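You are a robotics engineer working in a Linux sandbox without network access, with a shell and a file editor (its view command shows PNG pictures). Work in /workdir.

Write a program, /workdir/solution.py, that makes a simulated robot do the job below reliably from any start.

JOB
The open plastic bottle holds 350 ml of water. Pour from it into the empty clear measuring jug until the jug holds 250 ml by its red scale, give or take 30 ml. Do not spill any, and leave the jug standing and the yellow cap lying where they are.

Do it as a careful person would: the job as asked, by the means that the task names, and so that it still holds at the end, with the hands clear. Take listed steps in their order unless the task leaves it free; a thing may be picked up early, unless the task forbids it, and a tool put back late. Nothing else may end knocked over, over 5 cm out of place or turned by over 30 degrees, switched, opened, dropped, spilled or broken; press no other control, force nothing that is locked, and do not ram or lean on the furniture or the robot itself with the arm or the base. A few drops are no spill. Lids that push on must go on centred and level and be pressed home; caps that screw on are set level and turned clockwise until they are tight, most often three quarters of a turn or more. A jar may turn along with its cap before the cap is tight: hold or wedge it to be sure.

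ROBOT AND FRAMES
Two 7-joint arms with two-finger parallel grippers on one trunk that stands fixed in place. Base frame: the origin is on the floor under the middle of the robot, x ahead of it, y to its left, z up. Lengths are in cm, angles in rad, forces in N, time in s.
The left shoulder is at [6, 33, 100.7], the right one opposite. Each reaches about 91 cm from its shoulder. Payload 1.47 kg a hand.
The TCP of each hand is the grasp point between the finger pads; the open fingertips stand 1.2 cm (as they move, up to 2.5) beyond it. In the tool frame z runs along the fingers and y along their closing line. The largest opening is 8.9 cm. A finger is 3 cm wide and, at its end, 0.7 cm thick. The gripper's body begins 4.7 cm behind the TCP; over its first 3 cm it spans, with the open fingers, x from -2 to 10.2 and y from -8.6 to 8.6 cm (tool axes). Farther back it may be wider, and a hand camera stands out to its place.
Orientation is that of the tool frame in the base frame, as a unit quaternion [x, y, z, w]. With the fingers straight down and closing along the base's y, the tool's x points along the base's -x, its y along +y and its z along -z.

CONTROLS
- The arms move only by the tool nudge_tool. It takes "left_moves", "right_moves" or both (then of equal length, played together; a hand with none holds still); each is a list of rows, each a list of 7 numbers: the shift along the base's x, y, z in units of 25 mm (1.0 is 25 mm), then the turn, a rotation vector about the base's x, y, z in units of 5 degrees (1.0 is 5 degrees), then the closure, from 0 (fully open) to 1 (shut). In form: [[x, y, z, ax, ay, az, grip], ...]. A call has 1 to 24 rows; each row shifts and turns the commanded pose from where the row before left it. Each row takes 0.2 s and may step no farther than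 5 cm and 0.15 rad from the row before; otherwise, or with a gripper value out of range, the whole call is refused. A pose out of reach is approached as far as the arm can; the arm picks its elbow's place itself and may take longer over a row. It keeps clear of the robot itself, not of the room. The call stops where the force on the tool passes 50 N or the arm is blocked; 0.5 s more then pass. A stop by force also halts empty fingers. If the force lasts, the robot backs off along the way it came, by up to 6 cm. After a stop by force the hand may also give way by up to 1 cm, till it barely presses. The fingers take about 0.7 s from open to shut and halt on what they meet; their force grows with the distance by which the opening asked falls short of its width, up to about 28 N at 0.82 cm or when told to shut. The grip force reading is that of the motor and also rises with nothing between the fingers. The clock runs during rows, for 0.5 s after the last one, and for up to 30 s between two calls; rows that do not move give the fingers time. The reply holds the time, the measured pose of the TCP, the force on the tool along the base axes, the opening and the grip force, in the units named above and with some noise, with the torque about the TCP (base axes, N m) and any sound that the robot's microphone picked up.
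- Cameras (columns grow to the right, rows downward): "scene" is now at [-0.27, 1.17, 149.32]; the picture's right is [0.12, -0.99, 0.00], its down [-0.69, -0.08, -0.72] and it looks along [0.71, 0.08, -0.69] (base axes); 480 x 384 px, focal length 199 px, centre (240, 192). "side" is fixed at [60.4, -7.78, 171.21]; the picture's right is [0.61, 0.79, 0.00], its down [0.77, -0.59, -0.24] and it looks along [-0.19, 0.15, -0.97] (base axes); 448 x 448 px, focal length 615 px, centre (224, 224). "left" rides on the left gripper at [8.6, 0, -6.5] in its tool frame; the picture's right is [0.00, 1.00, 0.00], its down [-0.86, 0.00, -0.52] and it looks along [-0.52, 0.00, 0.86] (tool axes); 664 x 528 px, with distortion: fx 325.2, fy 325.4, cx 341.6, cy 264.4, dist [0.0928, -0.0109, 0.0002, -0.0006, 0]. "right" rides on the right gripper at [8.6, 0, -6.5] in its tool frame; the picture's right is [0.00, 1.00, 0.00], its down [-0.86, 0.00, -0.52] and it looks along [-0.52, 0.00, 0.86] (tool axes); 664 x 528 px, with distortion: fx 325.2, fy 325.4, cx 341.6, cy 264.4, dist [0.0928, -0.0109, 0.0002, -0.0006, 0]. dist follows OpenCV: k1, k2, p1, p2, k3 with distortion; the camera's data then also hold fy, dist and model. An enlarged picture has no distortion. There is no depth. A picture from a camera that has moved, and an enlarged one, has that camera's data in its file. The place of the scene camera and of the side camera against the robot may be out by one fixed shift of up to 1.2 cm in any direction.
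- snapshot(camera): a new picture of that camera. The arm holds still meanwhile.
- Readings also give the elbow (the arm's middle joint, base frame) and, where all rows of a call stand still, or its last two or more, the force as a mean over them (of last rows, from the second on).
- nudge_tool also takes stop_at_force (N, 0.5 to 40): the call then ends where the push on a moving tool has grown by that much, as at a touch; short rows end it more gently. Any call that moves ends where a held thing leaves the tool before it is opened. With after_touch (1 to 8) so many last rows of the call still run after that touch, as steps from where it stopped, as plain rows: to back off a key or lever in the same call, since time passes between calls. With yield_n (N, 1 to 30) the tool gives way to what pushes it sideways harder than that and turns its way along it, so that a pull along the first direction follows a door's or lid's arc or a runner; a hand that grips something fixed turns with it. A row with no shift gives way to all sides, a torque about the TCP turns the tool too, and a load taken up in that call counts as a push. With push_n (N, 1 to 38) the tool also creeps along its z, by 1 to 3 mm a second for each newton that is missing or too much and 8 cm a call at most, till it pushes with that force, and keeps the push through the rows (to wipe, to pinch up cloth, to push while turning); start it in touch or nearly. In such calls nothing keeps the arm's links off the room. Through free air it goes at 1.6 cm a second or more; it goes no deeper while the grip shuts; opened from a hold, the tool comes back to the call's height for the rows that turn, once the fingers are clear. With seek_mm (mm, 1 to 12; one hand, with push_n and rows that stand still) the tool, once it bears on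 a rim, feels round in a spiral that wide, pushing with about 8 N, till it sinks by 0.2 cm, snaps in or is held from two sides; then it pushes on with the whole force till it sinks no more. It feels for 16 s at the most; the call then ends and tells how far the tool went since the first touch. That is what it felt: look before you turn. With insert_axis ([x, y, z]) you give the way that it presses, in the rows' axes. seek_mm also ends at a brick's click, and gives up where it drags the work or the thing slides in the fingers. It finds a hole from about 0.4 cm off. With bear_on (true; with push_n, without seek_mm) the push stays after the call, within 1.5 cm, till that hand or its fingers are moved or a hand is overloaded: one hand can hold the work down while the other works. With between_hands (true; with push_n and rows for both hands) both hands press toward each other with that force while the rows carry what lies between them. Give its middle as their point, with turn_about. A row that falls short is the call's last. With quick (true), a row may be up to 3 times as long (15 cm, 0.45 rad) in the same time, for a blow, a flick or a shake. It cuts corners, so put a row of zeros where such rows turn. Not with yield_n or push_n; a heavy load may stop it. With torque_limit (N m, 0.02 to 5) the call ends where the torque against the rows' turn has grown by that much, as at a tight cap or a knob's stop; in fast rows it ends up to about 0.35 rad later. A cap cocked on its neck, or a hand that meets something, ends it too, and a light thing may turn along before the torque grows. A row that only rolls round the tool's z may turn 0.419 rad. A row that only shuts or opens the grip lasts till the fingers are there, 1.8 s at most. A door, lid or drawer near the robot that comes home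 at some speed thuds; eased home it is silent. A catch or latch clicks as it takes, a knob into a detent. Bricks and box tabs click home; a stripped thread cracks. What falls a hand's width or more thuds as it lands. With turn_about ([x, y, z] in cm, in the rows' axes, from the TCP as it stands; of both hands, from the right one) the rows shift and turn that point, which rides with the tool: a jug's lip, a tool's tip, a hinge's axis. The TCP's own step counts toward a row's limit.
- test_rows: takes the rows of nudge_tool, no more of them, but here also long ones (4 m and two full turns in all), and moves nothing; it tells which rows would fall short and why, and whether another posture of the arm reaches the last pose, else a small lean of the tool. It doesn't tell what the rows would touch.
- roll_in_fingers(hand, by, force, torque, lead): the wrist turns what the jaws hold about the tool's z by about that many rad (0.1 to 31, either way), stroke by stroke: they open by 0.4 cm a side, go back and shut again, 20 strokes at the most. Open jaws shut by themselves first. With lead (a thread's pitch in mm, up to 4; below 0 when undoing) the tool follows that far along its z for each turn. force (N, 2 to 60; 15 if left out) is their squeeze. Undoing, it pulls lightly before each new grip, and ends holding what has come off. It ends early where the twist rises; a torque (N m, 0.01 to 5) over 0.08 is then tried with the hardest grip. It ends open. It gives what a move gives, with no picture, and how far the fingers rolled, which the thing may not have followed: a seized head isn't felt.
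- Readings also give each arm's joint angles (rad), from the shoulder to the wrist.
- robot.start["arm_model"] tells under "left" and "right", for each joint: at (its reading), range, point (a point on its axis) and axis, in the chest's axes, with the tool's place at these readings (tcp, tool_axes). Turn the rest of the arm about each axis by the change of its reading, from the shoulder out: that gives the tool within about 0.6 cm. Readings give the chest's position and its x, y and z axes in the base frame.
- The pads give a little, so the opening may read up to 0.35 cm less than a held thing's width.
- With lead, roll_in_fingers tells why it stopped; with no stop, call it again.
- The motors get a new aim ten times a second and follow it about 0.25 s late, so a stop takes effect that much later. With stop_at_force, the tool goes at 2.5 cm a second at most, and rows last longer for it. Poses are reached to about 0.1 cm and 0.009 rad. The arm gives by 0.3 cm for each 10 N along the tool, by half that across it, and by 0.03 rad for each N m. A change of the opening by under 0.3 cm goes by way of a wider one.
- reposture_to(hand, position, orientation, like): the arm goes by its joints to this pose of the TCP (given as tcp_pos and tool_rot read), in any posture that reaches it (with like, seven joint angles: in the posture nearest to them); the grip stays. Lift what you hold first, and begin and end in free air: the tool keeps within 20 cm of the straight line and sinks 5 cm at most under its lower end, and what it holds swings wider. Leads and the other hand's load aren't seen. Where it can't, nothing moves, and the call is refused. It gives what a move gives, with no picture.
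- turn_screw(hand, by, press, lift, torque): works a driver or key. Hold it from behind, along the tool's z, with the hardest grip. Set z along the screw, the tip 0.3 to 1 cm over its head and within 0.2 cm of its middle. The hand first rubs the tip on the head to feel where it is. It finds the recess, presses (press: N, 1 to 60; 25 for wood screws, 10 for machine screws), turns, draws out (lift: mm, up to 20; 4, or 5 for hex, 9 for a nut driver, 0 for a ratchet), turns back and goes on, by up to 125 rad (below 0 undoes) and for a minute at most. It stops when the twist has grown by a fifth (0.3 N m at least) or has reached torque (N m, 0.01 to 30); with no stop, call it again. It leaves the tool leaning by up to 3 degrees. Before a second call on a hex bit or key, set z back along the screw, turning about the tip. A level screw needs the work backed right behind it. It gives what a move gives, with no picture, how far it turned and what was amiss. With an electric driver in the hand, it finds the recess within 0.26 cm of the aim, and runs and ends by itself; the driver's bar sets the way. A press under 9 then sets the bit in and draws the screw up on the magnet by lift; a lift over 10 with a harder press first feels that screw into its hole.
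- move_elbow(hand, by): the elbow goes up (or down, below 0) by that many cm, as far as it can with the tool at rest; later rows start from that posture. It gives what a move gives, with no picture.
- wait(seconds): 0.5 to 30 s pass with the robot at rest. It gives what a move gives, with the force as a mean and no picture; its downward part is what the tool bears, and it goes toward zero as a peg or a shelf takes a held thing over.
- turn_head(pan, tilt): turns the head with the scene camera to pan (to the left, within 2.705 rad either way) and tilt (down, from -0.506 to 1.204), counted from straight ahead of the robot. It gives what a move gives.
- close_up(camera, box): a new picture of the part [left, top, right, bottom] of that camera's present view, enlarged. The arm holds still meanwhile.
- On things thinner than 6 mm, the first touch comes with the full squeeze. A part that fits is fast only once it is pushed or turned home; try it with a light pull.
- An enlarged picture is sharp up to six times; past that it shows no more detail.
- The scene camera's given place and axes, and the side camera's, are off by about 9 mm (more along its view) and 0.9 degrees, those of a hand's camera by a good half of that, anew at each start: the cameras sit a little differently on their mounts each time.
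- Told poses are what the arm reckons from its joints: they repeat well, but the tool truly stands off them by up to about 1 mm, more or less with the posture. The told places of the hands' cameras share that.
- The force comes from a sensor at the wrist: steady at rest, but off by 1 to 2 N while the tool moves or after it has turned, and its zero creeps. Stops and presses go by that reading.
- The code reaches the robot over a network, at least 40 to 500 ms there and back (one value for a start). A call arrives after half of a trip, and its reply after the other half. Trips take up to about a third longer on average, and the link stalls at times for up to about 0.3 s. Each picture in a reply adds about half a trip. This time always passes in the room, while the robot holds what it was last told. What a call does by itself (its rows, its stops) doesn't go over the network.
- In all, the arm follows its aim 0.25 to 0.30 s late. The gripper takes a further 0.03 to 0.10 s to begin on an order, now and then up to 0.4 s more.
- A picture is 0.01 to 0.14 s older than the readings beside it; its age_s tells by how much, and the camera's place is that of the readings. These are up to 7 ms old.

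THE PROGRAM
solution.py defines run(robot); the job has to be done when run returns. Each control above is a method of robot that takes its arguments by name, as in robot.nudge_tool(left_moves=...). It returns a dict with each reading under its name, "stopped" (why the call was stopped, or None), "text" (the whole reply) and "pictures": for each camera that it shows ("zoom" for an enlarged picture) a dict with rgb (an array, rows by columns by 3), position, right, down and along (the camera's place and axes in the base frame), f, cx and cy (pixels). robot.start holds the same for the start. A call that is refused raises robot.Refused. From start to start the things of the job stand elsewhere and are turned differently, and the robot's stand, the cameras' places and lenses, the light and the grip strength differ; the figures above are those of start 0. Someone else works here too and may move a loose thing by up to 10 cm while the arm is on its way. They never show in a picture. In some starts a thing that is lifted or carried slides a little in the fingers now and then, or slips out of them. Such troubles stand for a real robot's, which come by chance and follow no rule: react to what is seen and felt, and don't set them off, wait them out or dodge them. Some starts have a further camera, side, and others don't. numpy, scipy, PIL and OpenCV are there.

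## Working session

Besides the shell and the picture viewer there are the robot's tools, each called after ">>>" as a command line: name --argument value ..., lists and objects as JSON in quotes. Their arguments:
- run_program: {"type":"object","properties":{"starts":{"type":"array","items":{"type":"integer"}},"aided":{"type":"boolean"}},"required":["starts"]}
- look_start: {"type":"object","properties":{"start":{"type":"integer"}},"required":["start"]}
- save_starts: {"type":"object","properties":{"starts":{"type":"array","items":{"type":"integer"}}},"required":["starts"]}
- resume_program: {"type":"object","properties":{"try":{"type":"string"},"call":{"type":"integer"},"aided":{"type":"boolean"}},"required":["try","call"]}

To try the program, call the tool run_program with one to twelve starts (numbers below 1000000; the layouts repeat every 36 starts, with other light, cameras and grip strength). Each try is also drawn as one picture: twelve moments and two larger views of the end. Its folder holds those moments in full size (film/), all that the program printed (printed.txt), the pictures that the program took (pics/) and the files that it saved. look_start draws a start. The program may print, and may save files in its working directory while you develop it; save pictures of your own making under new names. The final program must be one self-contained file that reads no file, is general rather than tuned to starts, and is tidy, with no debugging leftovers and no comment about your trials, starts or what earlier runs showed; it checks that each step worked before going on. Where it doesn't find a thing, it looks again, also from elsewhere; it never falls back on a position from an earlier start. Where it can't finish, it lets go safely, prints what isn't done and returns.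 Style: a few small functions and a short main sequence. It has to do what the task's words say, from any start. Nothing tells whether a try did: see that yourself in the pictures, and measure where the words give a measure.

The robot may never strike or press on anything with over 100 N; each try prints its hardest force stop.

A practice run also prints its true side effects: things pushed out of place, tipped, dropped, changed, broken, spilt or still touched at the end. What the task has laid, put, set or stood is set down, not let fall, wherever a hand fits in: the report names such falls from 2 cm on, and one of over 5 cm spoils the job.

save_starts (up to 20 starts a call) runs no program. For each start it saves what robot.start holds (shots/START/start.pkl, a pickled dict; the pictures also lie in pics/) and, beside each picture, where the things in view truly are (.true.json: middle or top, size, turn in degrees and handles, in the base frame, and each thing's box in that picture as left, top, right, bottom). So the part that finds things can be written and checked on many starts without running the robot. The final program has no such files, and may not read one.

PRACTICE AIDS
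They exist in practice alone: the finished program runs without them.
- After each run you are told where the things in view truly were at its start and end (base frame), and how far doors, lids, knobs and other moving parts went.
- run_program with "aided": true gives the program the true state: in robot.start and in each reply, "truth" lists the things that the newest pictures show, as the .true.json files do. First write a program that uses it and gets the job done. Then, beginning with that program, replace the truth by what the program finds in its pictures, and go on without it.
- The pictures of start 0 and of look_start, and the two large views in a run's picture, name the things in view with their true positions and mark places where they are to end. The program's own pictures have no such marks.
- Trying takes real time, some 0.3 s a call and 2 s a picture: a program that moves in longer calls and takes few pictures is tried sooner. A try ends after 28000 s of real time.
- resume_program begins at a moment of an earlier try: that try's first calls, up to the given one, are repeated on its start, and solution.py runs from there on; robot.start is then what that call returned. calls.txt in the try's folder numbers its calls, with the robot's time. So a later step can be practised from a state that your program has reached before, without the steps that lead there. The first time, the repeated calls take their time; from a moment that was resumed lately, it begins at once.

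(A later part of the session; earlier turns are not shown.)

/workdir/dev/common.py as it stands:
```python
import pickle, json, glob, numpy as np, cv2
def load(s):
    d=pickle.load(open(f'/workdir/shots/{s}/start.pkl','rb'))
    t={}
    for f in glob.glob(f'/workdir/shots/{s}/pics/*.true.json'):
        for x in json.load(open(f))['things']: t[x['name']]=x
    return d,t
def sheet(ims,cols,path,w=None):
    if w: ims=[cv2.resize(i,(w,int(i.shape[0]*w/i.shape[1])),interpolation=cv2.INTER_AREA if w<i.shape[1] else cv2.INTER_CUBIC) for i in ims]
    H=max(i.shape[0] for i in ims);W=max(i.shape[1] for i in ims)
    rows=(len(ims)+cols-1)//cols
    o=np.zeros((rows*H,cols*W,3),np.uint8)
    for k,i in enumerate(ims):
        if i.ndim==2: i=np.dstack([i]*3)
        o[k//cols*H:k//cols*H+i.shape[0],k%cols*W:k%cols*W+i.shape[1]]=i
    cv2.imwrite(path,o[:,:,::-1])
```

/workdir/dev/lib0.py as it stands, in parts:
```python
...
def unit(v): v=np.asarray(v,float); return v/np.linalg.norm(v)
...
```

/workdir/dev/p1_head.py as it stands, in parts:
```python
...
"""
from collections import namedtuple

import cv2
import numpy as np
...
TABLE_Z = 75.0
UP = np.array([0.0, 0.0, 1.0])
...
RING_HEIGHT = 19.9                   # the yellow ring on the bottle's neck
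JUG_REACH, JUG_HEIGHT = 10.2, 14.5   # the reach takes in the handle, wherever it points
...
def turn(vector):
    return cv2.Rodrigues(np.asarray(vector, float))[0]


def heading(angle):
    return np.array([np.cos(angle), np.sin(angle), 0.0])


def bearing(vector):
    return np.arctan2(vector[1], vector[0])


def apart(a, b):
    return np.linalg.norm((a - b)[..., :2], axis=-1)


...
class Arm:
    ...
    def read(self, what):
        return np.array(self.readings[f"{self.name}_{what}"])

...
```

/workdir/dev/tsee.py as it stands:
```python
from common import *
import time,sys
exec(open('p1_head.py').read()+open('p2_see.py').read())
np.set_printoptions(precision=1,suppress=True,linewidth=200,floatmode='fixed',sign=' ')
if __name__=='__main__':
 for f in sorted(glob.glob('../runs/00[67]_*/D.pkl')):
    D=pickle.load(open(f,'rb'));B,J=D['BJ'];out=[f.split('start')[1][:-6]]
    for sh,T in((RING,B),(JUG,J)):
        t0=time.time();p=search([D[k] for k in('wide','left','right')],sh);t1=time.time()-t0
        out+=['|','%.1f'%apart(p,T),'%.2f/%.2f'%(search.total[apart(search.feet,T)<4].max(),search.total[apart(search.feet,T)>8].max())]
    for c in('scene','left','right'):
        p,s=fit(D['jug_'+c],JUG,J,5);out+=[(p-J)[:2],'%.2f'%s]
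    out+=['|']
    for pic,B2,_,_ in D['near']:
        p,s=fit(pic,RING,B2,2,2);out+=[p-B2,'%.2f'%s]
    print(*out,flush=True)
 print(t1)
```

View /workdir/pics/a.png

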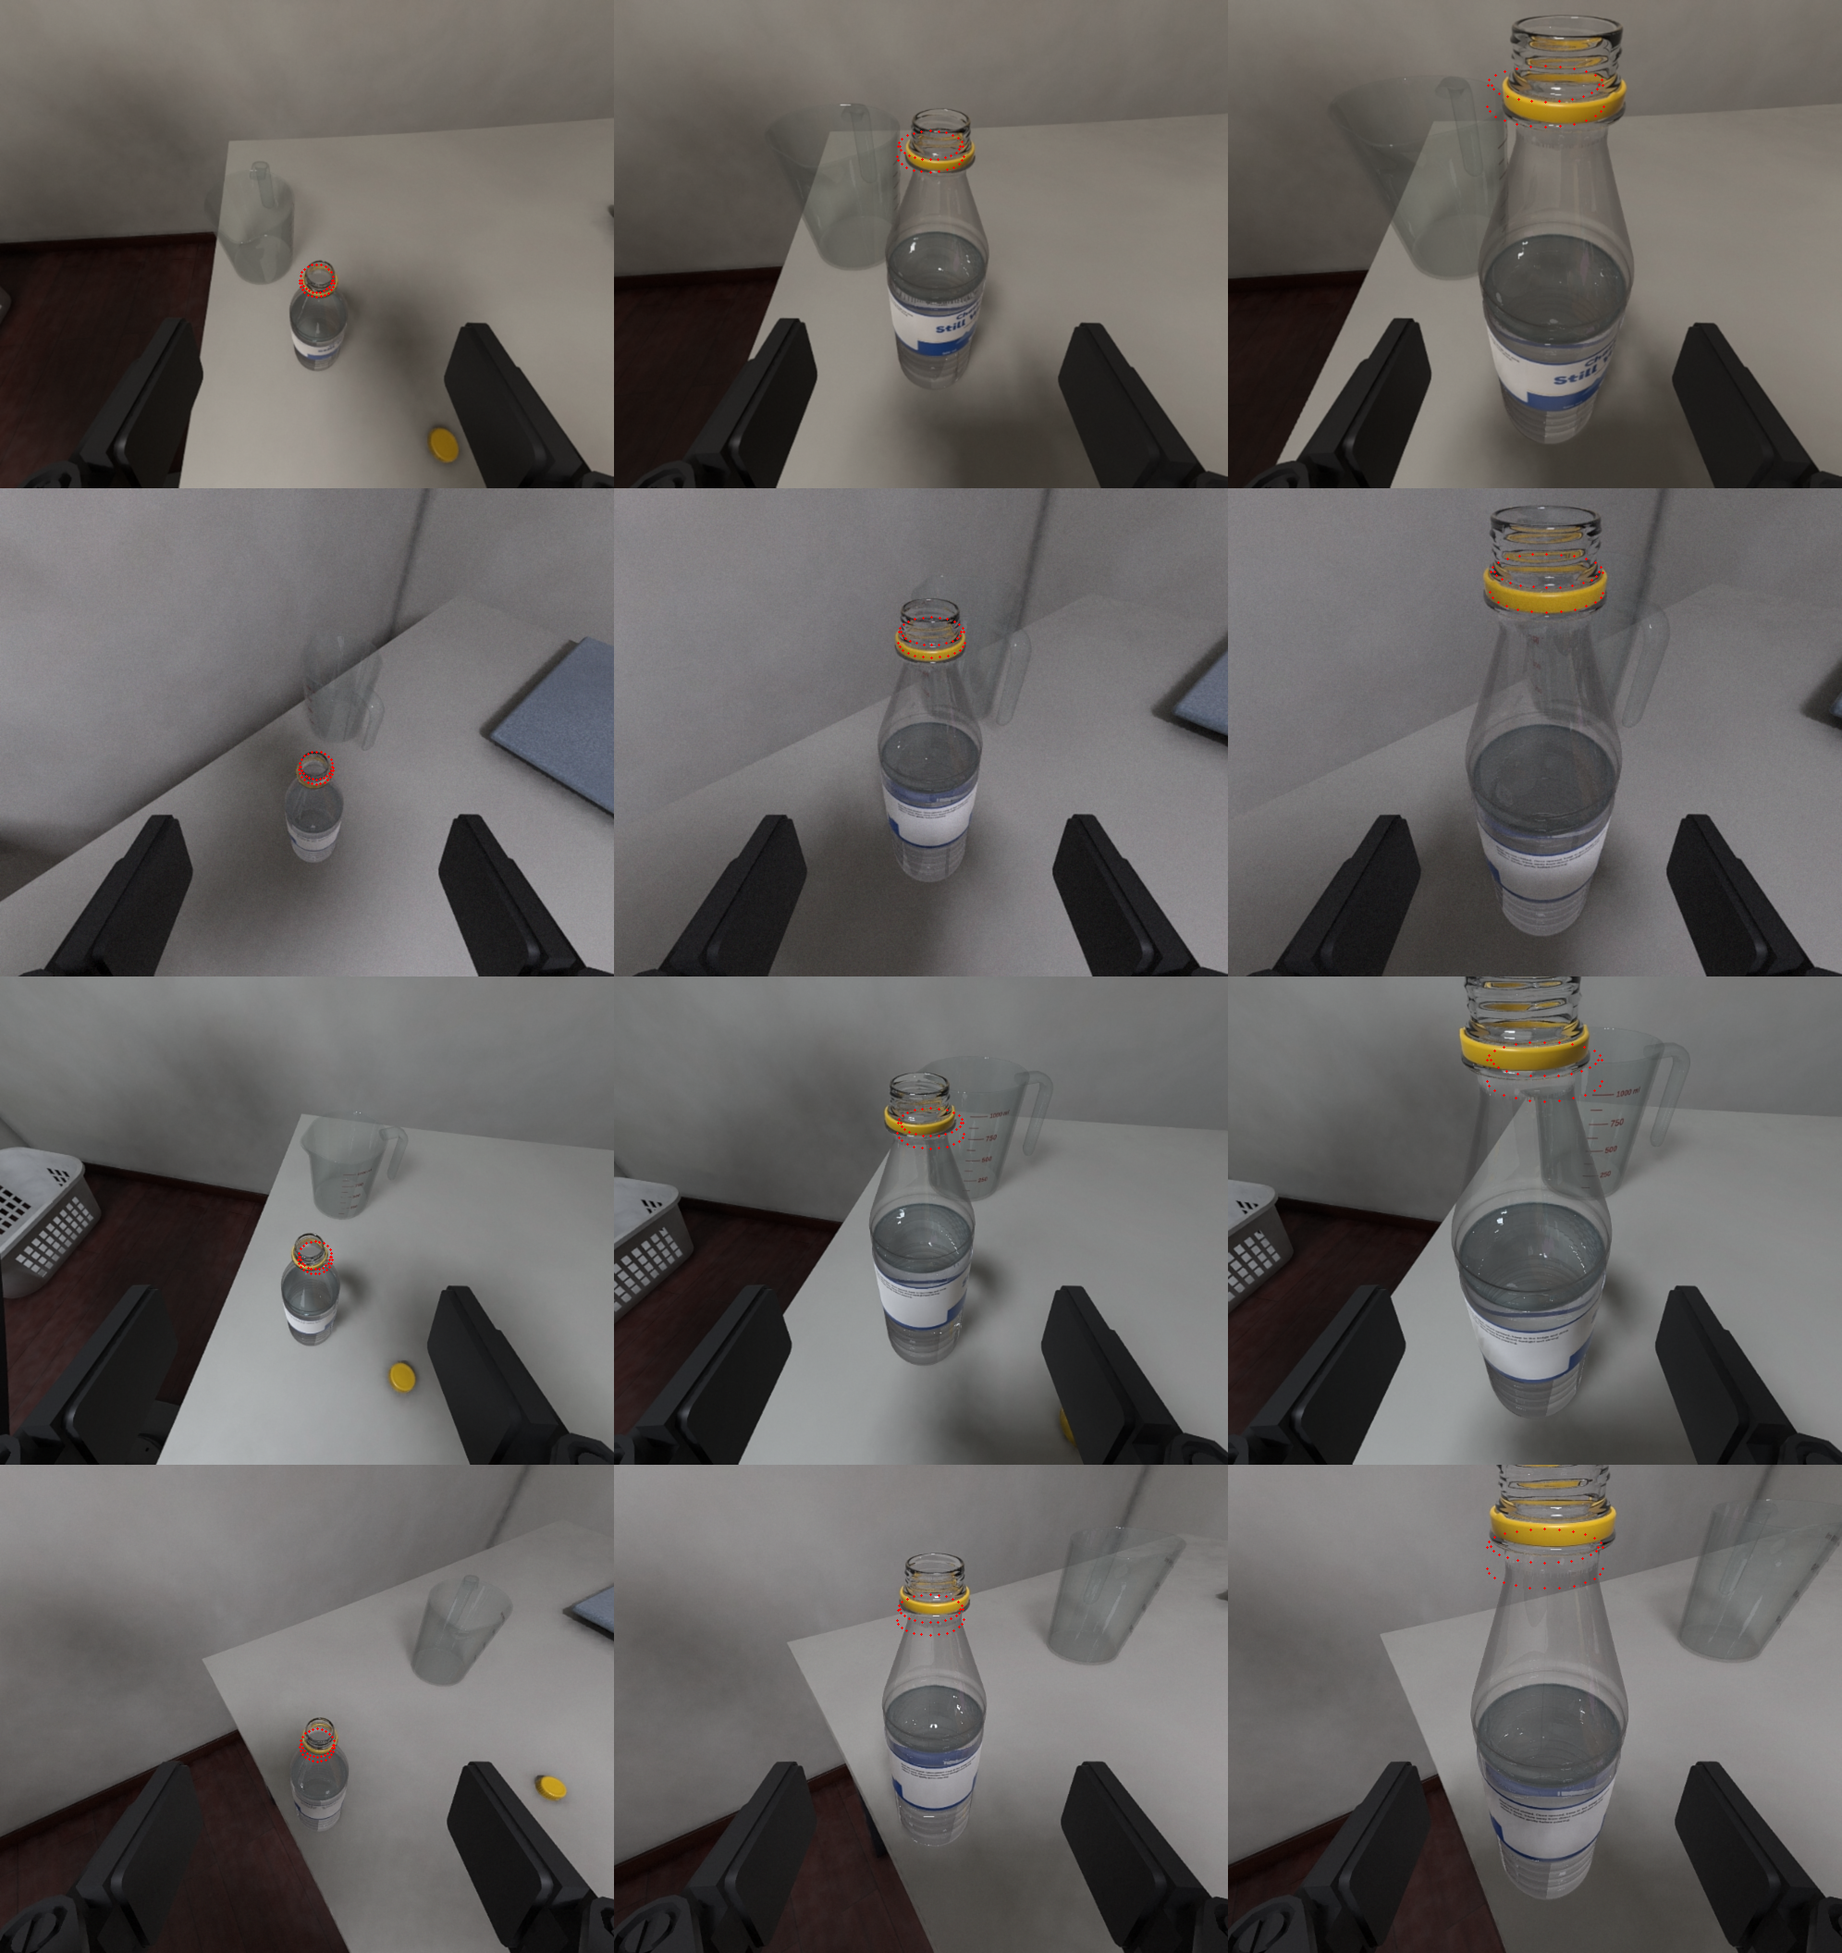

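```bash
cd /workdir/dev; cat > v1.py <<'E'
from tsee import *
ims=[load(s)[0]['pictures']['right']['rgb'] for s in range(36)]
sheet(ims,6,'../pics/a.png',w=300)
f=sorted(glob.glob('../runs/00[67]_*/D.pkl'))[6];D=pickle.load(open(f,'rb'));print(f)
im=D['near'][1][0]['rgb'][328:528,:]
im=(255*(im/255.)**.6).astype(np.uint8)
im=cv2.resize(im,None,fx=3,fy=3,interpolation=cv2.INTER_CUBIC)
for x in range(0,664,20): cv2.line(im,(x*3+1,0),(x*3+1,600 if x%100==0 else 10),(255,0,0),1)
for y in range(340,528,20): cv2.line(im,(0,(y-328)*3+1),(2000 if y%100==0 else 10,(y-328)*3+1),(255,0,0),1)
cv2.imwrite('../pics/b.png',im[:,:,::-1])
print({k:v for k,v in D['near'][1][0].items() if k!='rgb'})
E
python v1.py
```

```text
../runs/006_start29/D.pkl
{'position': array([ 48.9,  -9.4, 101.4]), 'right': array([ 0.7, -0.7, -0.0]), 'down': array([-0.5, -0.5, -0.7]), 'along': array([ 0.5,  0.5, -0.7]), 'f': 325.2, 'cx': 341.6, 'cy': 264.4, 'fy': 325.4, 'dist': array([ 0.1, -0.0,  0.0, -0.0,  0.0]), 'model': 'radial', 'age_s': 0.044}
```

View /workdir/pics/a.png

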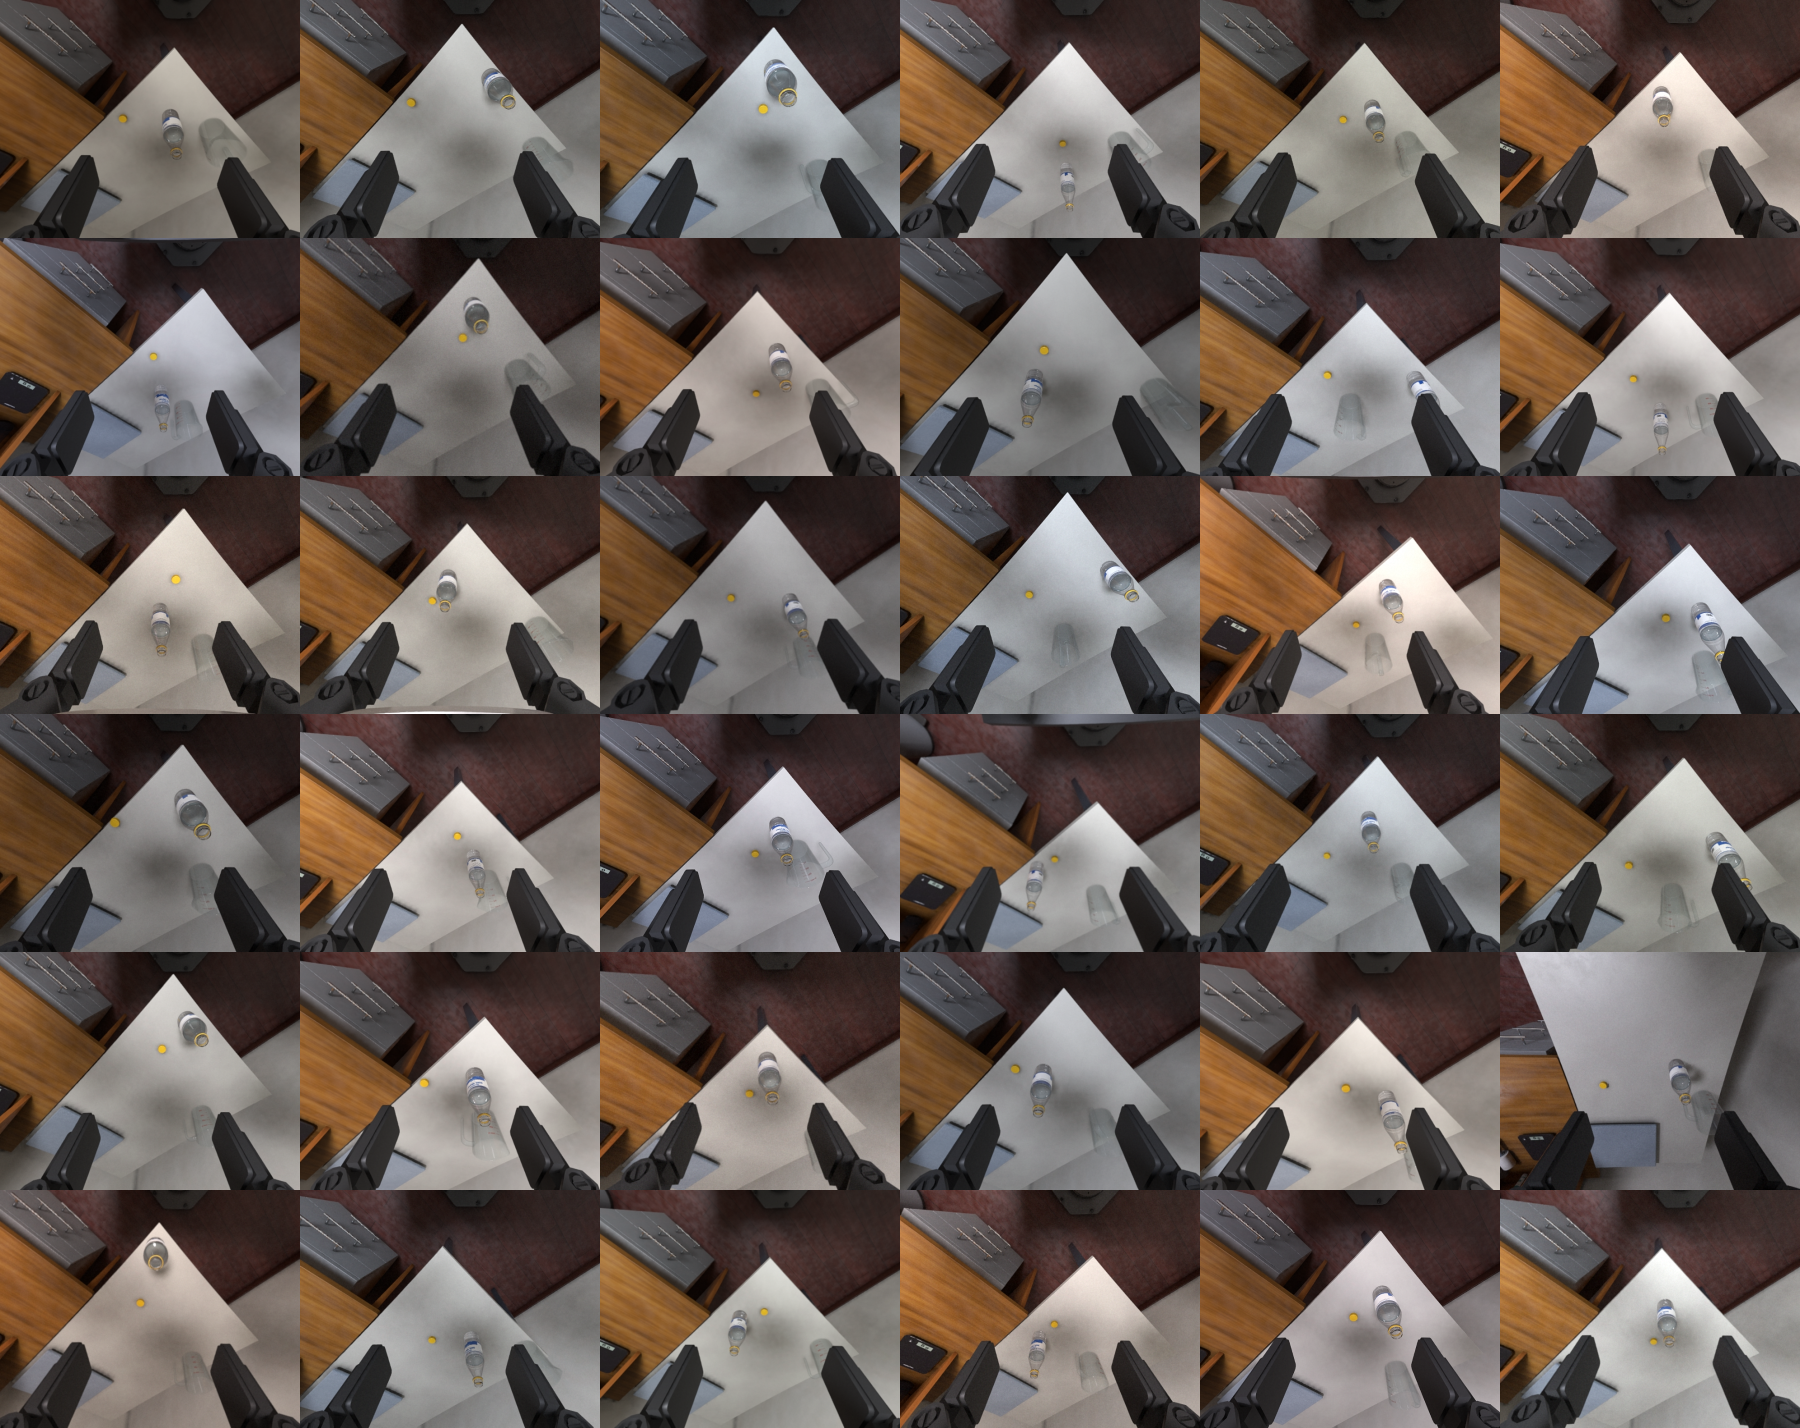

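View /workdir/pics/b.png

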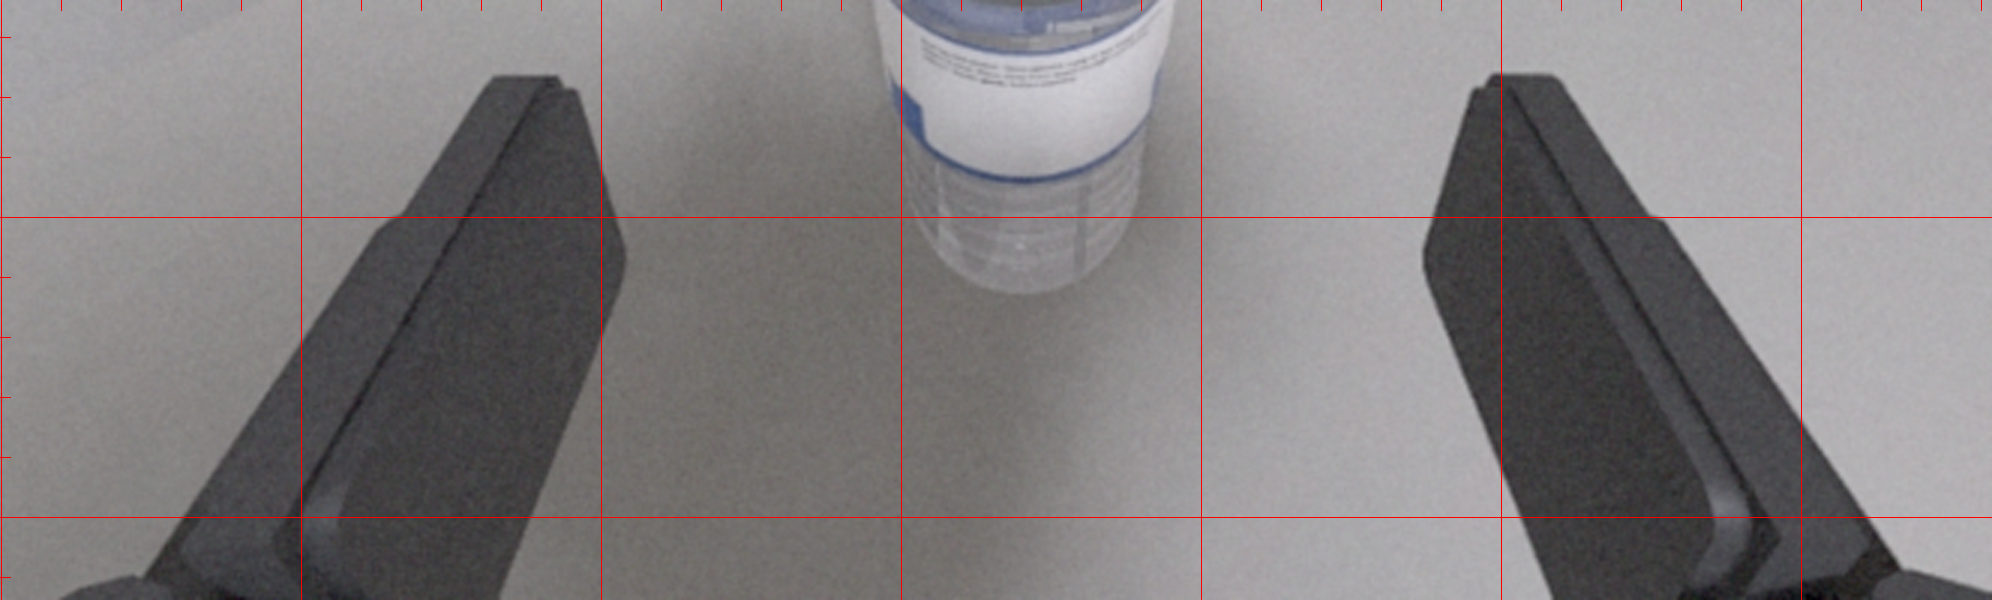

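```bash
cd /workdir/dev; cat > v1.py <<'E'
from tsee import *
np.set_printoptions(precision=2)
f=sorted(glob.glob('../runs/00[67]_*/D.pkl'))[6];D=pickle.load(open(f,'rb'))
pic,_,_,(p,R)=D['near'][1]
K=np.array([[pic['f'],0,pic['cx']],[0,pic['fy'],pic['cy']],[0,0,1]])
o=(pic['position']-p)@R;print(o)
for u,v,y in((510,508,4.44),(474,414,4.44),(491,355,4.44),(519,352,5.2),(550,400,5.2),(172,508,-4.44),(208,414,-4.44),(191,355,-4.44),(164,353,-5.2),(133,400,-5.2)):
    a,b=cv2.undistortPoints(np.array([[[u,v]]],float),K,pic['dist']).ravel()
    d=(a*pic['right']+b*pic['down']+pic['along'])@R
    print(o+d*(y-o[1])/d[1])
E
python v1.py
```

```text
[ 8.68 -0.09 -6.53]
[-1.71  4.44 -1.99]
[-1.59  4.44  0.61]
[ 1.14  4.44  0.65]
[ 1.30  5.20  0.63]
[ 1.29  5.20 -0.95]
[-1.26 -4.44 -2.14]
[-1.17 -4.44  0.35]
[ 1.44 -4.44  0.41]
[ 1.49 -5.20  0.47]
[ 1.51 -5.20 -1.07]
```

```bash
cd /workdir/dev; cp p2_see.py old_p2.py; cat > p2_see.py <<'E'


# ---------------------------------------------------------------- seeing

CAMERA_AXES = ("right", "down", "along")


def project(picture, points):
    """Pixel (column, row) of points of the base frame."""
    local = (points - picture["position"]) @ np.column_stack([picture[key] for key in CAMERA_AXES])
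    flat = local[..., :2] / np.maximum(local[..., 2:], 1.0)
    if "dist" in picture:
        square = np.minimum((flat ** 2).sum(-1, keepdims=True), 3.0)
        flat = flat * (1 + square * (picture["dist"][0] + square * picture["dist"][1]))
    return flat * [picture["f"], picture.get("fy", picture["f"])] + [picture["cx"], picture["cy"]]


def in_frame(picture, origin, axes):
    """The picture, with its camera's place and axes told in another frame."""
    return {**picture, "position": (picture["position"] - origin) @ axes,
            **{key: picture[key] @ axes for key in CAMERA_AXES}}


def pixels_per_cm(picture, points):
    return picture["f"] / np.maximum((points - picture["position"]) @ picture["along"], 1.0)


def sample(image, pixels):
    return map_coordinates(image, [pixels[..., 1], pixels[..., 0]], order=1, cval=np.nan)


def darkness(picture):
    return -np.log(picture["rgb"].mean(2) + 8)


def yellowness(picture):
    red, green, blue = np.moveaxis(picture["rgb"].astype(float), 2, 0)
    return np.maximum(green - blue - 0.5 * abs(red - green), 0) / (green + 40)


def on_circle(feet, angles, radius, height):
    """Points at these angles on a circle above each foot."""
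    return feet[:, None] + np.stack(np.broadcast_arrays(radius * np.cos(angles), radius * np.sin(angles), height), -1)


def cone_outline(lower, upper, feet, eye):
    """Outline of an open truncated cone, given by the radius and height of both its ends."""
    (r0, h0), (r1, h1) = lower, upper
    sight = eye - feet
    near = bearing(sight.T)[:, None]
    flank = np.arccos(np.clip((r0 + max(r1 - r0, 0) * sight[:, 2] / (h1 - h0)) / apart(eye, feet), 0, 0.9))[:, None]
    arc, line = np.linspace(-1, 1, 13), np.linspace(0, 1, 9 if h1 - h0 > r0 else 4)
    rise = r0 + line * (r1 - r0), h0 + line * (h1 - h0)
    return [on_circle(feet, near + flank * arc, r0, h0),
            on_circle(feet, near + flank, *rise),
            on_circle(feet, near + np.pi + (np.pi - flank) * arc, r1, h1),
            on_circle(feet, near - flank * arc, r1 - 0.1, h1),
            on_circle(feet, near - flank, *rise)[:, ::-1]]


def finger_outline(tcps, _eye):
    """Outline of the open fingers' ends, in the tool frame."""
    corners = np.array([[1.4, 5.2, -0.3], [1.4, 5.2, 1.25], [1.3, 4.44, 1.2], [-1.4, 4.44, 1.2], [-1.4, 4.44, -1.3]])
    edge = np.vstack([np.linspace(a, b, 4, endpoint=False) for a, b in zip(corners, corners[1:])])
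    return [tcps[:, None] + edge, tcps[:, None] + edge[::-1] * [1, -1, 1]]


# A thing is known by its outline: the curves, for each trial place, that have its inside on their left.
# The inside stands out in one measure of colour, by a contrast between faint and strong.
Shape = namedtuple("Shape", "name outline height measure faint strong")
JUG = Shape("jug", partial(cone_outline, (5.0, 0.05), (6.0, JUG_HEIGHT)), JUG_HEIGHT / 2, darkness, 0.05, 0.5)
RING = Shape("bottle", partial(cone_outline, (1.6, RING_HEIGHT - 0.25), (1.56, RING_HEIGHT + 0.25)), RING_HEIGHT,
             yellowness, 0.15, 5.0)
FINGERS = Shape("fingers", finger_outline, 0.0, darkness, 1.0, 9.0)


def contrast(picture, image, curves, reach):
    """By how much the image is higher left of each piece of the curves than right of it, reach cm away."""
    pixels = project(picture, curves)
    middle, along = (pixels[:, 1:] + pixels[:, :-1]) / 2, np.diff(pixels, axis=1)
    left = along[..., ::-1] * [1, -1] / (np.linalg.norm(along, axis=-1, keepdims=True) + 1e-9)
    left *= np.maximum(reach * pixels_per_cm(picture, curves[:, :1]), 1.5)[..., None]
    return np.nan_to_num(sample(image, middle + left) - sample(image, middle - left))


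def likeness(picture, shape, feet, reach):
    """How well (-1 to 1) the picture shows the shape standing at each foot, to within reach cm."""
    blur = max(0.5 * reach * np.median(pixels_per_cm(picture, feet + shape.height * UP)), 0.9)
    image = cv2.GaussianBlur(shape.measure(picture), (0, 0), blur)
    steps = np.hstack([contrast(picture, image, curves, reach) for curves in shape.outline(feet, picture["position"])])
    return np.mean(steps / np.hypot(steps, shape.faint) / (1 + (steps / shape.strong) ** 2), axis=1)


def lattice(*ticks):
    return np.stack(np.meshgrid(*ticks, indexing="ij"), -1)


def fit(picture, shape, foot, span, on_table=True):
    """(foot, likeness) of the best match within span cm, on the table or anywhere in space."""
    sight = unit(foot + shape.height * UP - picture["position"])
    ways = np.eye(3)[:2] if on_table else np.array([picture["right"], picture["down"], 3 * sight])
    for step in (0.4, 0.12, 0.03):
        ticks = np.arange(-round(span / step), round(span / step) + 1) * step
        feet = foot + lattice(*[ticks] * len(ways)).reshape(-1, len(ways)) @ ways
        scores = likeness(picture, shape, feet, max(step, 0.07))
        foot, span = feet[scores.argmax()], 1.5 * step
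    return foot, scores.max()


def search(pictures, shape):
    """The place on the table where the pictures, though slightly out of register, best agree on the shape."""
    step = 0.5 if shape is RING else 1.0
    feet = lattice(np.arange(22, 108, step), np.arange(-50, 45, step), [TABLE_Z])[:, :, 0]
    total = 0
    for picture in pictures:
        scores = likeness(picture, shape, feet.reshape(-1, 3), 0.7 * step).reshape(feet.shape[:2])
        total = total + maximum_filter(scores, int(4 / step) + 1) + 0.2 * scores
    return feet.reshape(-1, 3)[total.argmax()]
E
python - <<'E'
s=open('p1_head.py').read()
s=s.replace("from collections import namedtuple\n","from collections import namedtuple\nfrom functools import partial\n")
s=s.replace("def heading(angle):","def unit(vector):\n    return vector / np.linalg.norm(vector)\n\n\ndef heading(angle):")
open('p1_head.py','w').write(s)
E
cat > v1.py <<'E'
from tsee import *
np.set_printoptions(precision=2)
E=[];M=[]
for f in sorted(glob.glob('../runs/00[67]_*/D.pkl')):
    D=pickle.load(open(f,'rb'));out=[f.split('start')[1][:-6]];e=[]
    for k,(pic,B,_,pose) in enumerate(D['near']):
        t0=time.time();m,s=fit(in_frame(pic,*pose),FINGERS,np.zeros(3),1.2,False);t1=time.time()-t0
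        pic={**pic,'position':pic['position']-pose[1]@m}
        p,s2=fit(pic,RING,B+[1.1,-.9,0],2 if k else 12,k==0);t2=time.time()-t0
        d=(p-B)@turn(bearing(pose[1][:,2])*UP);e.append(d)
        out+=([m] if k<2 else [])+['%.2f'%s,d,'%.2f |'%s2]
    print(*out);E.append(e);M.append(m)
print(t1,t2,np.mean(M,0),np.std(M,0));print(np.mean(E,0),np.std(E,0))
E
python v1.py
```

```text
0 [ 0.03  0.28 -0.37] 0.47 [ 0.28  0.01  0.00] 0.60 | [ 0.08  0.19 -0.34] 0.63 [ 0.30 -0.26 -0.10] 0.65 | 0.62 [ 1.54 -0.34 -0.61] 0.64 |
1 [ 2.08 -1.28 -2.11] 0.33 [ 0.08 -1.37  0.00] 0.48 | [ 0.74 -0.28 -0.65] 0.42 [ 0.94 -0.39 -0.91] 0.68 | 0.43 [ 0.98 -0.43 -0.98] 0.65 |
10 [ 0.50 -0.37 -0.38] 0.56 [-0.10  0.04  0.00] 0.68 | [ 0.49 -0.37 -0.42] 0.64 [ 0.17  0.12 -0.18] 0.67 | 0.67 [ 3.28 -0.32 -1.02] 0.51 |
11 [ 0.11  0.06 -0.22] 0.73 [ 0.11  0.16  0.00] 0.49 | [ 0.07  0.12 -0.15] 0.72 [ 0.23  0.03 -0.02] 0.66 | 0.70 [ 0.25 -0.07 -0.05] 0.74 |
2 [ 1.99  0.16 -0.79] 0.24 [-0.51  0.33  0.00] 0.57 | [ 3.72 -0.53 -1.27] 0.20 [-3.83 -0.89 -1.44] 0.18 | 0.68 [ 0.40 -0.02 -0.17] 0.70 |
20 [-0.25  0.01  0.75] 0.52 [-0.10  0.18  0.00] 0.62 | [-0.28  0.01  0.74] 0.72 [ 0.80  0.13 -0.40] 0.59 | 0.72 [ 1.55 -0.09 -0.58] 0.60 |
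29 [ 0.02 -0.06 -0.70] 0.72 [ 0.04  0.18  0.00] 0.43 | [-0.05 -0.10 -0.65] 0.68 [ 0.29 -0.02 -0.07] 0.66 | 0.69 [ 0.12 -0.03 -0.01] 0.66 |
3 [ 0.45 -0.21  0.27] 0.73 [ 0.30 -0.03  0.00] 0.46 | [ 0.45 -0.28  0.27] 0.72 [ 0.19 -0.06  0.03] 0.65 | 0.70 [ 0.25 -0.02 -0.07] 0.64 |
30 [-0.40 -0.19 -0.34] 0.43 [ 0.04  0.05  0.00] 0.61 | [-0.41 -0.25 -0.34] 0.46 [ 0.32 -0.03 -0.15] 0.65 | 0.39 [-1.50 -1.40  2.38] 0.62 |
5 [ 2.04  1.32 -2.78] 0.28 [ 0.25  1.74  0.00] 0.39 | [-0.29 -0.34 -0.08] 0.40 [ 0.16  0.10  0.01] 0.60 | 0.42 [ 0.12  0.05 -0.05] 0.69 |
7 [-2.16 -1.43  1.58] 0.36 [ 0.10 -1.79  0.00] 0.37 | [-0.76 -0.37  0.25] 0.36 [-0.37 -0.60  0.82] 0.66 | 0.45 [ 0.32 -0.02 -0.09] 0.70 |
9 [ 0.27 -0.35 -0.85] 0.62 [-0.08  0.13  0.00] 0.62 | [ 0.27 -0.35 -0.85] 0.70 [ 0.26  0.03 -0.18] 0.68 | 0.68 [ 0.42 -0.04 -0.23] 0.75 |
40 [-0.22  0.16  0.58] 0.34 [ 0.12  0.71  0.00] 0.61 | [ 0.53 -0.43 -0.36] 0.48 [ 0.22  0.08  0.01] 0.65 | 0.50 [ 0.37  0.04 -0.15] 0.72 |
42 [-0.10 -0.34  0.04] 0.66 [ 0.04  0.18  0.00] 0.47 | [-0.10 -0.34  0.04] 0.67 [ 0.34  0.26 -0.20] 0.63 | 0.65 [ 0.33  0.18 -0.10] 0.64 |
44 [ 0.96 -0.35 -0.33] 0.44 [ 0.01 -0.41  0.00] 0.64 | [ 0.47 -0.06  0.29] 0.66 [ 0.71  0.02 -0.41] 0.63 | 0.72 [ 0.09  0.07 -0.07] 0.66 |
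48 [ 0.13  0.34  0.18] 0.58 [ 0.10  0.07  0.00] 0.57 | [ 0.13  0.28  0.18] 0.68 [ 0.08  0.01  0.09] 0.62 | 0.68 [ 0.45  0.03 -0.13] 0.66 |
49 [-3.11 -1.32  1.58] 0.28 [ 2.20  0.17  0.00] 0.15 | [ 0.14  0.10 -0.59] 0.50 [ 0.08 -0.07  0.02] 0.62 | 0.53 [ 0.10 -0.02 -0.10] 0.63 |
50 [ 0.12 -0.59  0.37] 0.67 [-0.06 -0.04  0.00] 0.63 | [-0.03 -0.62  0.37] 0.68 [ 0.24 -0.00 -0.02] 0.67 | 0.69 [ 0.34  0.08 -0.07] 0.73 |
51 [ 1.15  0.01 -0.44] 0.44 [ 0.02 -0.17  0.00] 0.61 | [-0.39  1.21  1.35] 0.36 [-0.73  1.01  1.33] 0.66 | 0.53 [ 0.55  0.05 -0.14] 0.75 |
52 [ 1.94  0.85 -2.35] 0.27 [-0.16  1.80  0.00] 0.37 | [-1.09 -1.42  0.84] 0.37 [-0.32 -0.49  0.66] 0.66 | 0.43 [ 0.19 -0.08 -0.11] 0.70 |
53 [ 0.90 -0.37 -0.96] 0.56 [-0.00  0.09  0.00] 0.65 | [ 0.95 -0.37 -1.03] 0.70 [ 0.18  0.00 -0.06] 0.65 | 0.69 [ 2.36 -0.35 -0.51] 0.45 |
55 [-0.30  0.40 -0.38] 0.62 [-0.07  0.00  0.00] 0.64 | [-0.37  0.40 -0.32] 0.65 [ 0.31  0.08 -0.10] 0.67 | 0.65 [ 0.40  0.14 -0.15] 0.66 |
57 [-0.14  0.18  0.11] 0.65 [ 0.21  0.13  0.00] 0.60 | [-0.20  0.18  0.07] 0.61 [ 0.16  0.04  0.09] 0.67 | 0.55 [ 0.35  0.04 -0.01] 0.78 |
67 [ 0.15 -0.52 -0.40] 0.46 [ 0.06  0.30  0.00] 0.53 | [ 0.38 -0.71 -0.69] 0.69 [ 0.54  0.02 -0.16] 0.66 | 0.72 [ 0.37 -0.03 -0.19] 0.72 |
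0.07740521430969238 0.19543218612670898 [ 0.08 -0.23 -0.12] [ 0.64  0.44  0.57]
[[ 0.12  0.10  0.00]
 [ 0.05 -0.04 -0.06]
 [ 0.57 -0.11 -0.13]] [[ 0.46  0.71  0.00]
 [ 0.88  0.34  0.51]
 [ 0.88  0.31  0.59]]
```

```bash
cd /workdir/dev; python - <<'E'
s=open('p2_see.py').read()
s=s.replace("3 * sight])","2 * sight])").replace("for step in (0.4, 0.12, 0.03):","for step in (0.4 if on_table else 0.2, 0.09, 0.03):")
open('p2_see.py','w').write(s)
E
cat > v1.py <<'E'
from tsee import *
np.set_printoptions(precision=2)
E=[];M=[]
for f in sorted(glob.glob('../runs/00[67]_*/D.pkl')):
    D=pickle.load(open(f,'rb'));out=[f.split('start')[1][:-6]];e=[];best=(np.zeros(3),0)
    for k,(pic,B,_,pose) in enumerate(D['near']):
        t0=time.time();m,s=fit(in_frame(pic,*pose),FINGERS,np.zeros(3),1.0,False);t1=time.time()-t0
        if s>best[1]: best=m,s
        pic={**pic,'position':pic['position']-pose[1]@best[0]}
        p,s2=fit(pic,RING,B+[.7,-.5,0],1.4 if k else 12,k==0);t2=time.time()-t0
        d=(p-B)@turn(bearing(pose[1][:,2])*UP);e.append(d)
        out+=([m] if k<2 else [])+['%.2f'%s,d,'%.2f |'%s2]
    print(*out);E.append(e);M.append(m)
print(t1,t2,np.mean(M,0),np.std(M,0));print(np.mean(E,0),np.std(E,0))
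E
python v1.py
```

```text
0 [-0.01  0.28 -0.33] 0.47 [ 0.23  0.00  0.00] 0.60 | [ 0.08  0.20 -0.32] 0.63 [ 0.17 -0.26 -0.03] 0.64 | 0.62 [ 1.25 -0.28 -0.51] 0.62 |
1 [-0.22  0.29  0.43] 0.39 [ 0.14  0.15  0.00] 0.64 | [ 0.74 -0.28 -0.65] 0.42 [ 0.89 -0.39 -0.86] 0.68 | 0.43 [ 0.92 -0.44 -0.96] 0.64 |
10 [ 0.51 -0.37 -0.43] 0.57 [-0.10  0.04  0.00] 0.68 | [ 0.51 -0.37 -0.43] 0.64 [ 0.24  0.15 -0.24] 0.67 | 0.67 [ 0.30  0.12 -0.24] 0.66 |
11 [ 0.13  0.06 -0.22] 0.73 [ 0.08  0.16  0.00] 0.49 | [ 0.08  0.14 -0.19] 0.73 [ 0.25  0.04 -0.04] 0.66 | 0.71 [ 0.38 -0.04 -0.08] 0.74 |
2 [ 1.56 -0.19 -0.16] 0.25 [-0.59 -0.02  0.00] 0.60 | [-0.12 -0.43  0.73] 0.30 [-0.09 -0.18  0.38] 0.67 | 0.68 [ 0.40 -0.04 -0.15] 0.70 |
20 [-0.21  0.04  0.74] 0.52 [-0.13  0.21  0.00] 0.62 | [-0.30  0.01  0.75] 0.72 [ 0.35  0.14 -0.12] 0.65 | 0.72 [ 0.42  0.09 -0.12] 0.60 |
29 [ 0.01 -0.06 -0.67] 0.73 [ 0.04  0.18  0.00] 0.43 | [-0.02 -0.10 -0.68] 0.68 [ 0.25 -0.00 -0.10] 0.67 | 0.69 [ 0.13 -0.02  0.02] 0.66 |
3 [ 0.44 -0.20  0.26] 0.73 [ 0.31  0.00  0.00] 0.46 | [ 0.46 -0.26  0.28] 0.72 [ 0.17  0.01  0.04] 0.64 | 0.70 [ 0.24  0.04 -0.08] 0.64 |
30 [-0.41 -0.20 -0.32] 0.44 [ 0.08  0.04  0.00] 0.61 | [-0.39 -0.26 -0.37] 0.46 [ 0.29 -0.03 -0.12] 0.65 | 0.51 [ 0.13  0.00 -0.07] 0.62 |
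5 [-0.30 -0.34 -0.07] 0.40 [ 0.19  0.12  0.00] 0.58 | [-0.30 -0.34 -0.07] 0.40 [ 0.15  0.10  0.02] 0.60 | 0.42 [ 0.12  0.05 -0.06] 0.68 |
7 [ 0.13  0.17 -0.65] 0.47 [-0.17 -0.01  0.00] 0.47 | [-0.84 -0.40  0.29] 0.36 [ 0.39 -0.03 -0.29] 0.67 | 0.45 [ 0.29 -0.00 -0.13] 0.70 |
9 [ 0.25 -0.35 -0.85] 0.62 [-0.08  0.12  0.00] 0.62 | [ 0.25 -0.35 -0.85] 0.69 [ 0.34  0.04 -0.20] 0.68 | 0.67 [ 0.43 -0.05 -0.18] 0.76 |
40 [-0.18  0.14  0.56] 0.33 [ 0.11  0.67  0.00] 0.61 | [ 0.54 -0.43 -0.36] 0.48 [ 0.22  0.07  0.01] 0.65 | 0.50 [ 0.37  0.03 -0.12] 0.72 |
42 [-0.12 -0.34  0.06] 0.66 [ 0.04  0.18  0.00] 0.47 | [-0.10 -0.34  0.07] 0.67 [ 0.26  0.25 -0.17] 0.63 | 0.66 [ 0.38  0.21 -0.22] 0.64 |
44 [ 0.81 -0.28 -0.16] 0.44 [-0.01 -0.35  0.00] 0.65 | [ 0.46 -0.06  0.28] 0.66 [ 0.29  0.01 -0.19] 0.67 | 0.72 [ 0.19  0.07 -0.10] 0.67 |
48 [ 0.15  0.34  0.16] 0.58 [ 0.10  0.07  0.00] 0.57 | [ 0.10  0.29  0.19] 0.68 [ 0.10  0.03  0.12] 0.62 | 0.68 [ 0.30  0.06  0.01] 0.66 |
49 [ 0.21  0.09 -0.61] 0.44 [ 1.67  0.87  0.00] 0.16 | [ 0.15  0.10 -0.60] 0.50 [ 0.19 -0.07 -0.06] 0.62 | 0.53 [ 0.07 -0.02 -0.08] 0.63 |
50 [ 0.12 -0.60  0.37] 0.67 [-0.06 -0.04  0.00] 0.63 | [ 0.01 -0.60  0.31] 0.69 [ 0.31  0.02 -0.08] 0.67 | 0.69 [ 0.34  0.04 -0.08] 0.73 |
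51 [ 1.34 -0.12 -0.66] 0.43 [ 0.05 -0.30  0.00] 0.60 | [ 0.79  0.23 -0.09] 0.53 [ 0.44  0.03 -0.12] 0.66 | 0.54 [ 0.52  0.04 -0.17] 0.75 |
52 [-0.20 -0.77 -0.12] 0.41 [-0.08  0.21  0.00] 0.62 | [-0.19 -0.74 -0.11] 0.40 [ 0.44  0.15 -0.44] 0.66 | 0.43 [ 0.18 -0.06 -0.09] 0.69 |
53 [ 0.90 -0.37 -0.96] 0.56 [ 0.01  0.10  0.00] 0.65 | [ 0.94 -0.37 -1.00] 0.71 [ 0.14  0.00 -0.04] 0.66 | 0.70 [ 0.46  0.01 -0.18] 0.73 |
55 [-0.33  0.40 -0.38] 0.62 [-0.04  0.01  0.00] 0.64 | [-0.37  0.40 -0.35] 0.64 [ 0.38  0.08 -0.12] 0.67 | 0.65 [ 0.48  0.14 -0.20] 0.66 |
57 [-0.15  0.17  0.08] 0.65 [ 0.24  0.10  0.00] 0.60 | [-0.23  0.17  0.10] 0.61 [ 0.22  0.04  0.00] 0.67 | 0.55 [ 0.38  0.04 -0.12] 0.77 |
67 [ 0.14 -0.54 -0.41] 0.46 [ 0.09  0.29  0.00] 0.53 | [ 0.39 -0.69 -0.70] 0.69 [ 0.27  0.02 -0.04] 0.68 | 0.72 [ 0.43 -0.01 -0.21] 0.72 |
0.06879353523254395 0.1720736026763916 [ 0.17 -0.16 -0.20] [ 0.39  0.34  0.44]
[[ 0.09  0.12  0.00]
 [ 0.28  0.01 -0.11]
 [ 0.38 -0.00 -0.17]] [[ 0.37  0.24  0.00]
 [ 0.17  0.13  0.22]
 [ 0.25  0.13  0.19]]
```

```bash
cd /workdir/dev; cat > v2.py <<'E'
from tsee import *
np.set_printoptions(precision=2)
ims=[]
for s in(49,42,40):
    D=pickle.load(open(f'../runs/007_start{s}/D.pkl','rb'))
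    pic,B,_,pose=D['near'][0]
    u=project(pic,B+19.9*UP).astype(int)
    sl=np.s_[u[1]-50:u[1]+50,u[0]-50:u[0]+50]
    t=np.arange(-5,5,.1);feet=B+lattice(t,t,[0])[:,:,0]
    ims+=[pic['rgb'][sl],np.uint8(np.clip(yellowness(pic)[sl]*500,0,255))]
    for r in(.4,.2):
        L=likeness(pic,RING,feet.reshape(-1,3),r).reshape(100,100);print(L.max());ims.append(np.uint8(np.clip(L*500,0,255)))
sheet(ims,4,'../pics/a.png',w=400)
E
python v2.py
```

```text
0.21092965385657952
0.42538917763800815
0.3057865987844762
0.4867629753513553
0.441728731099098
0.6397202020911571
```

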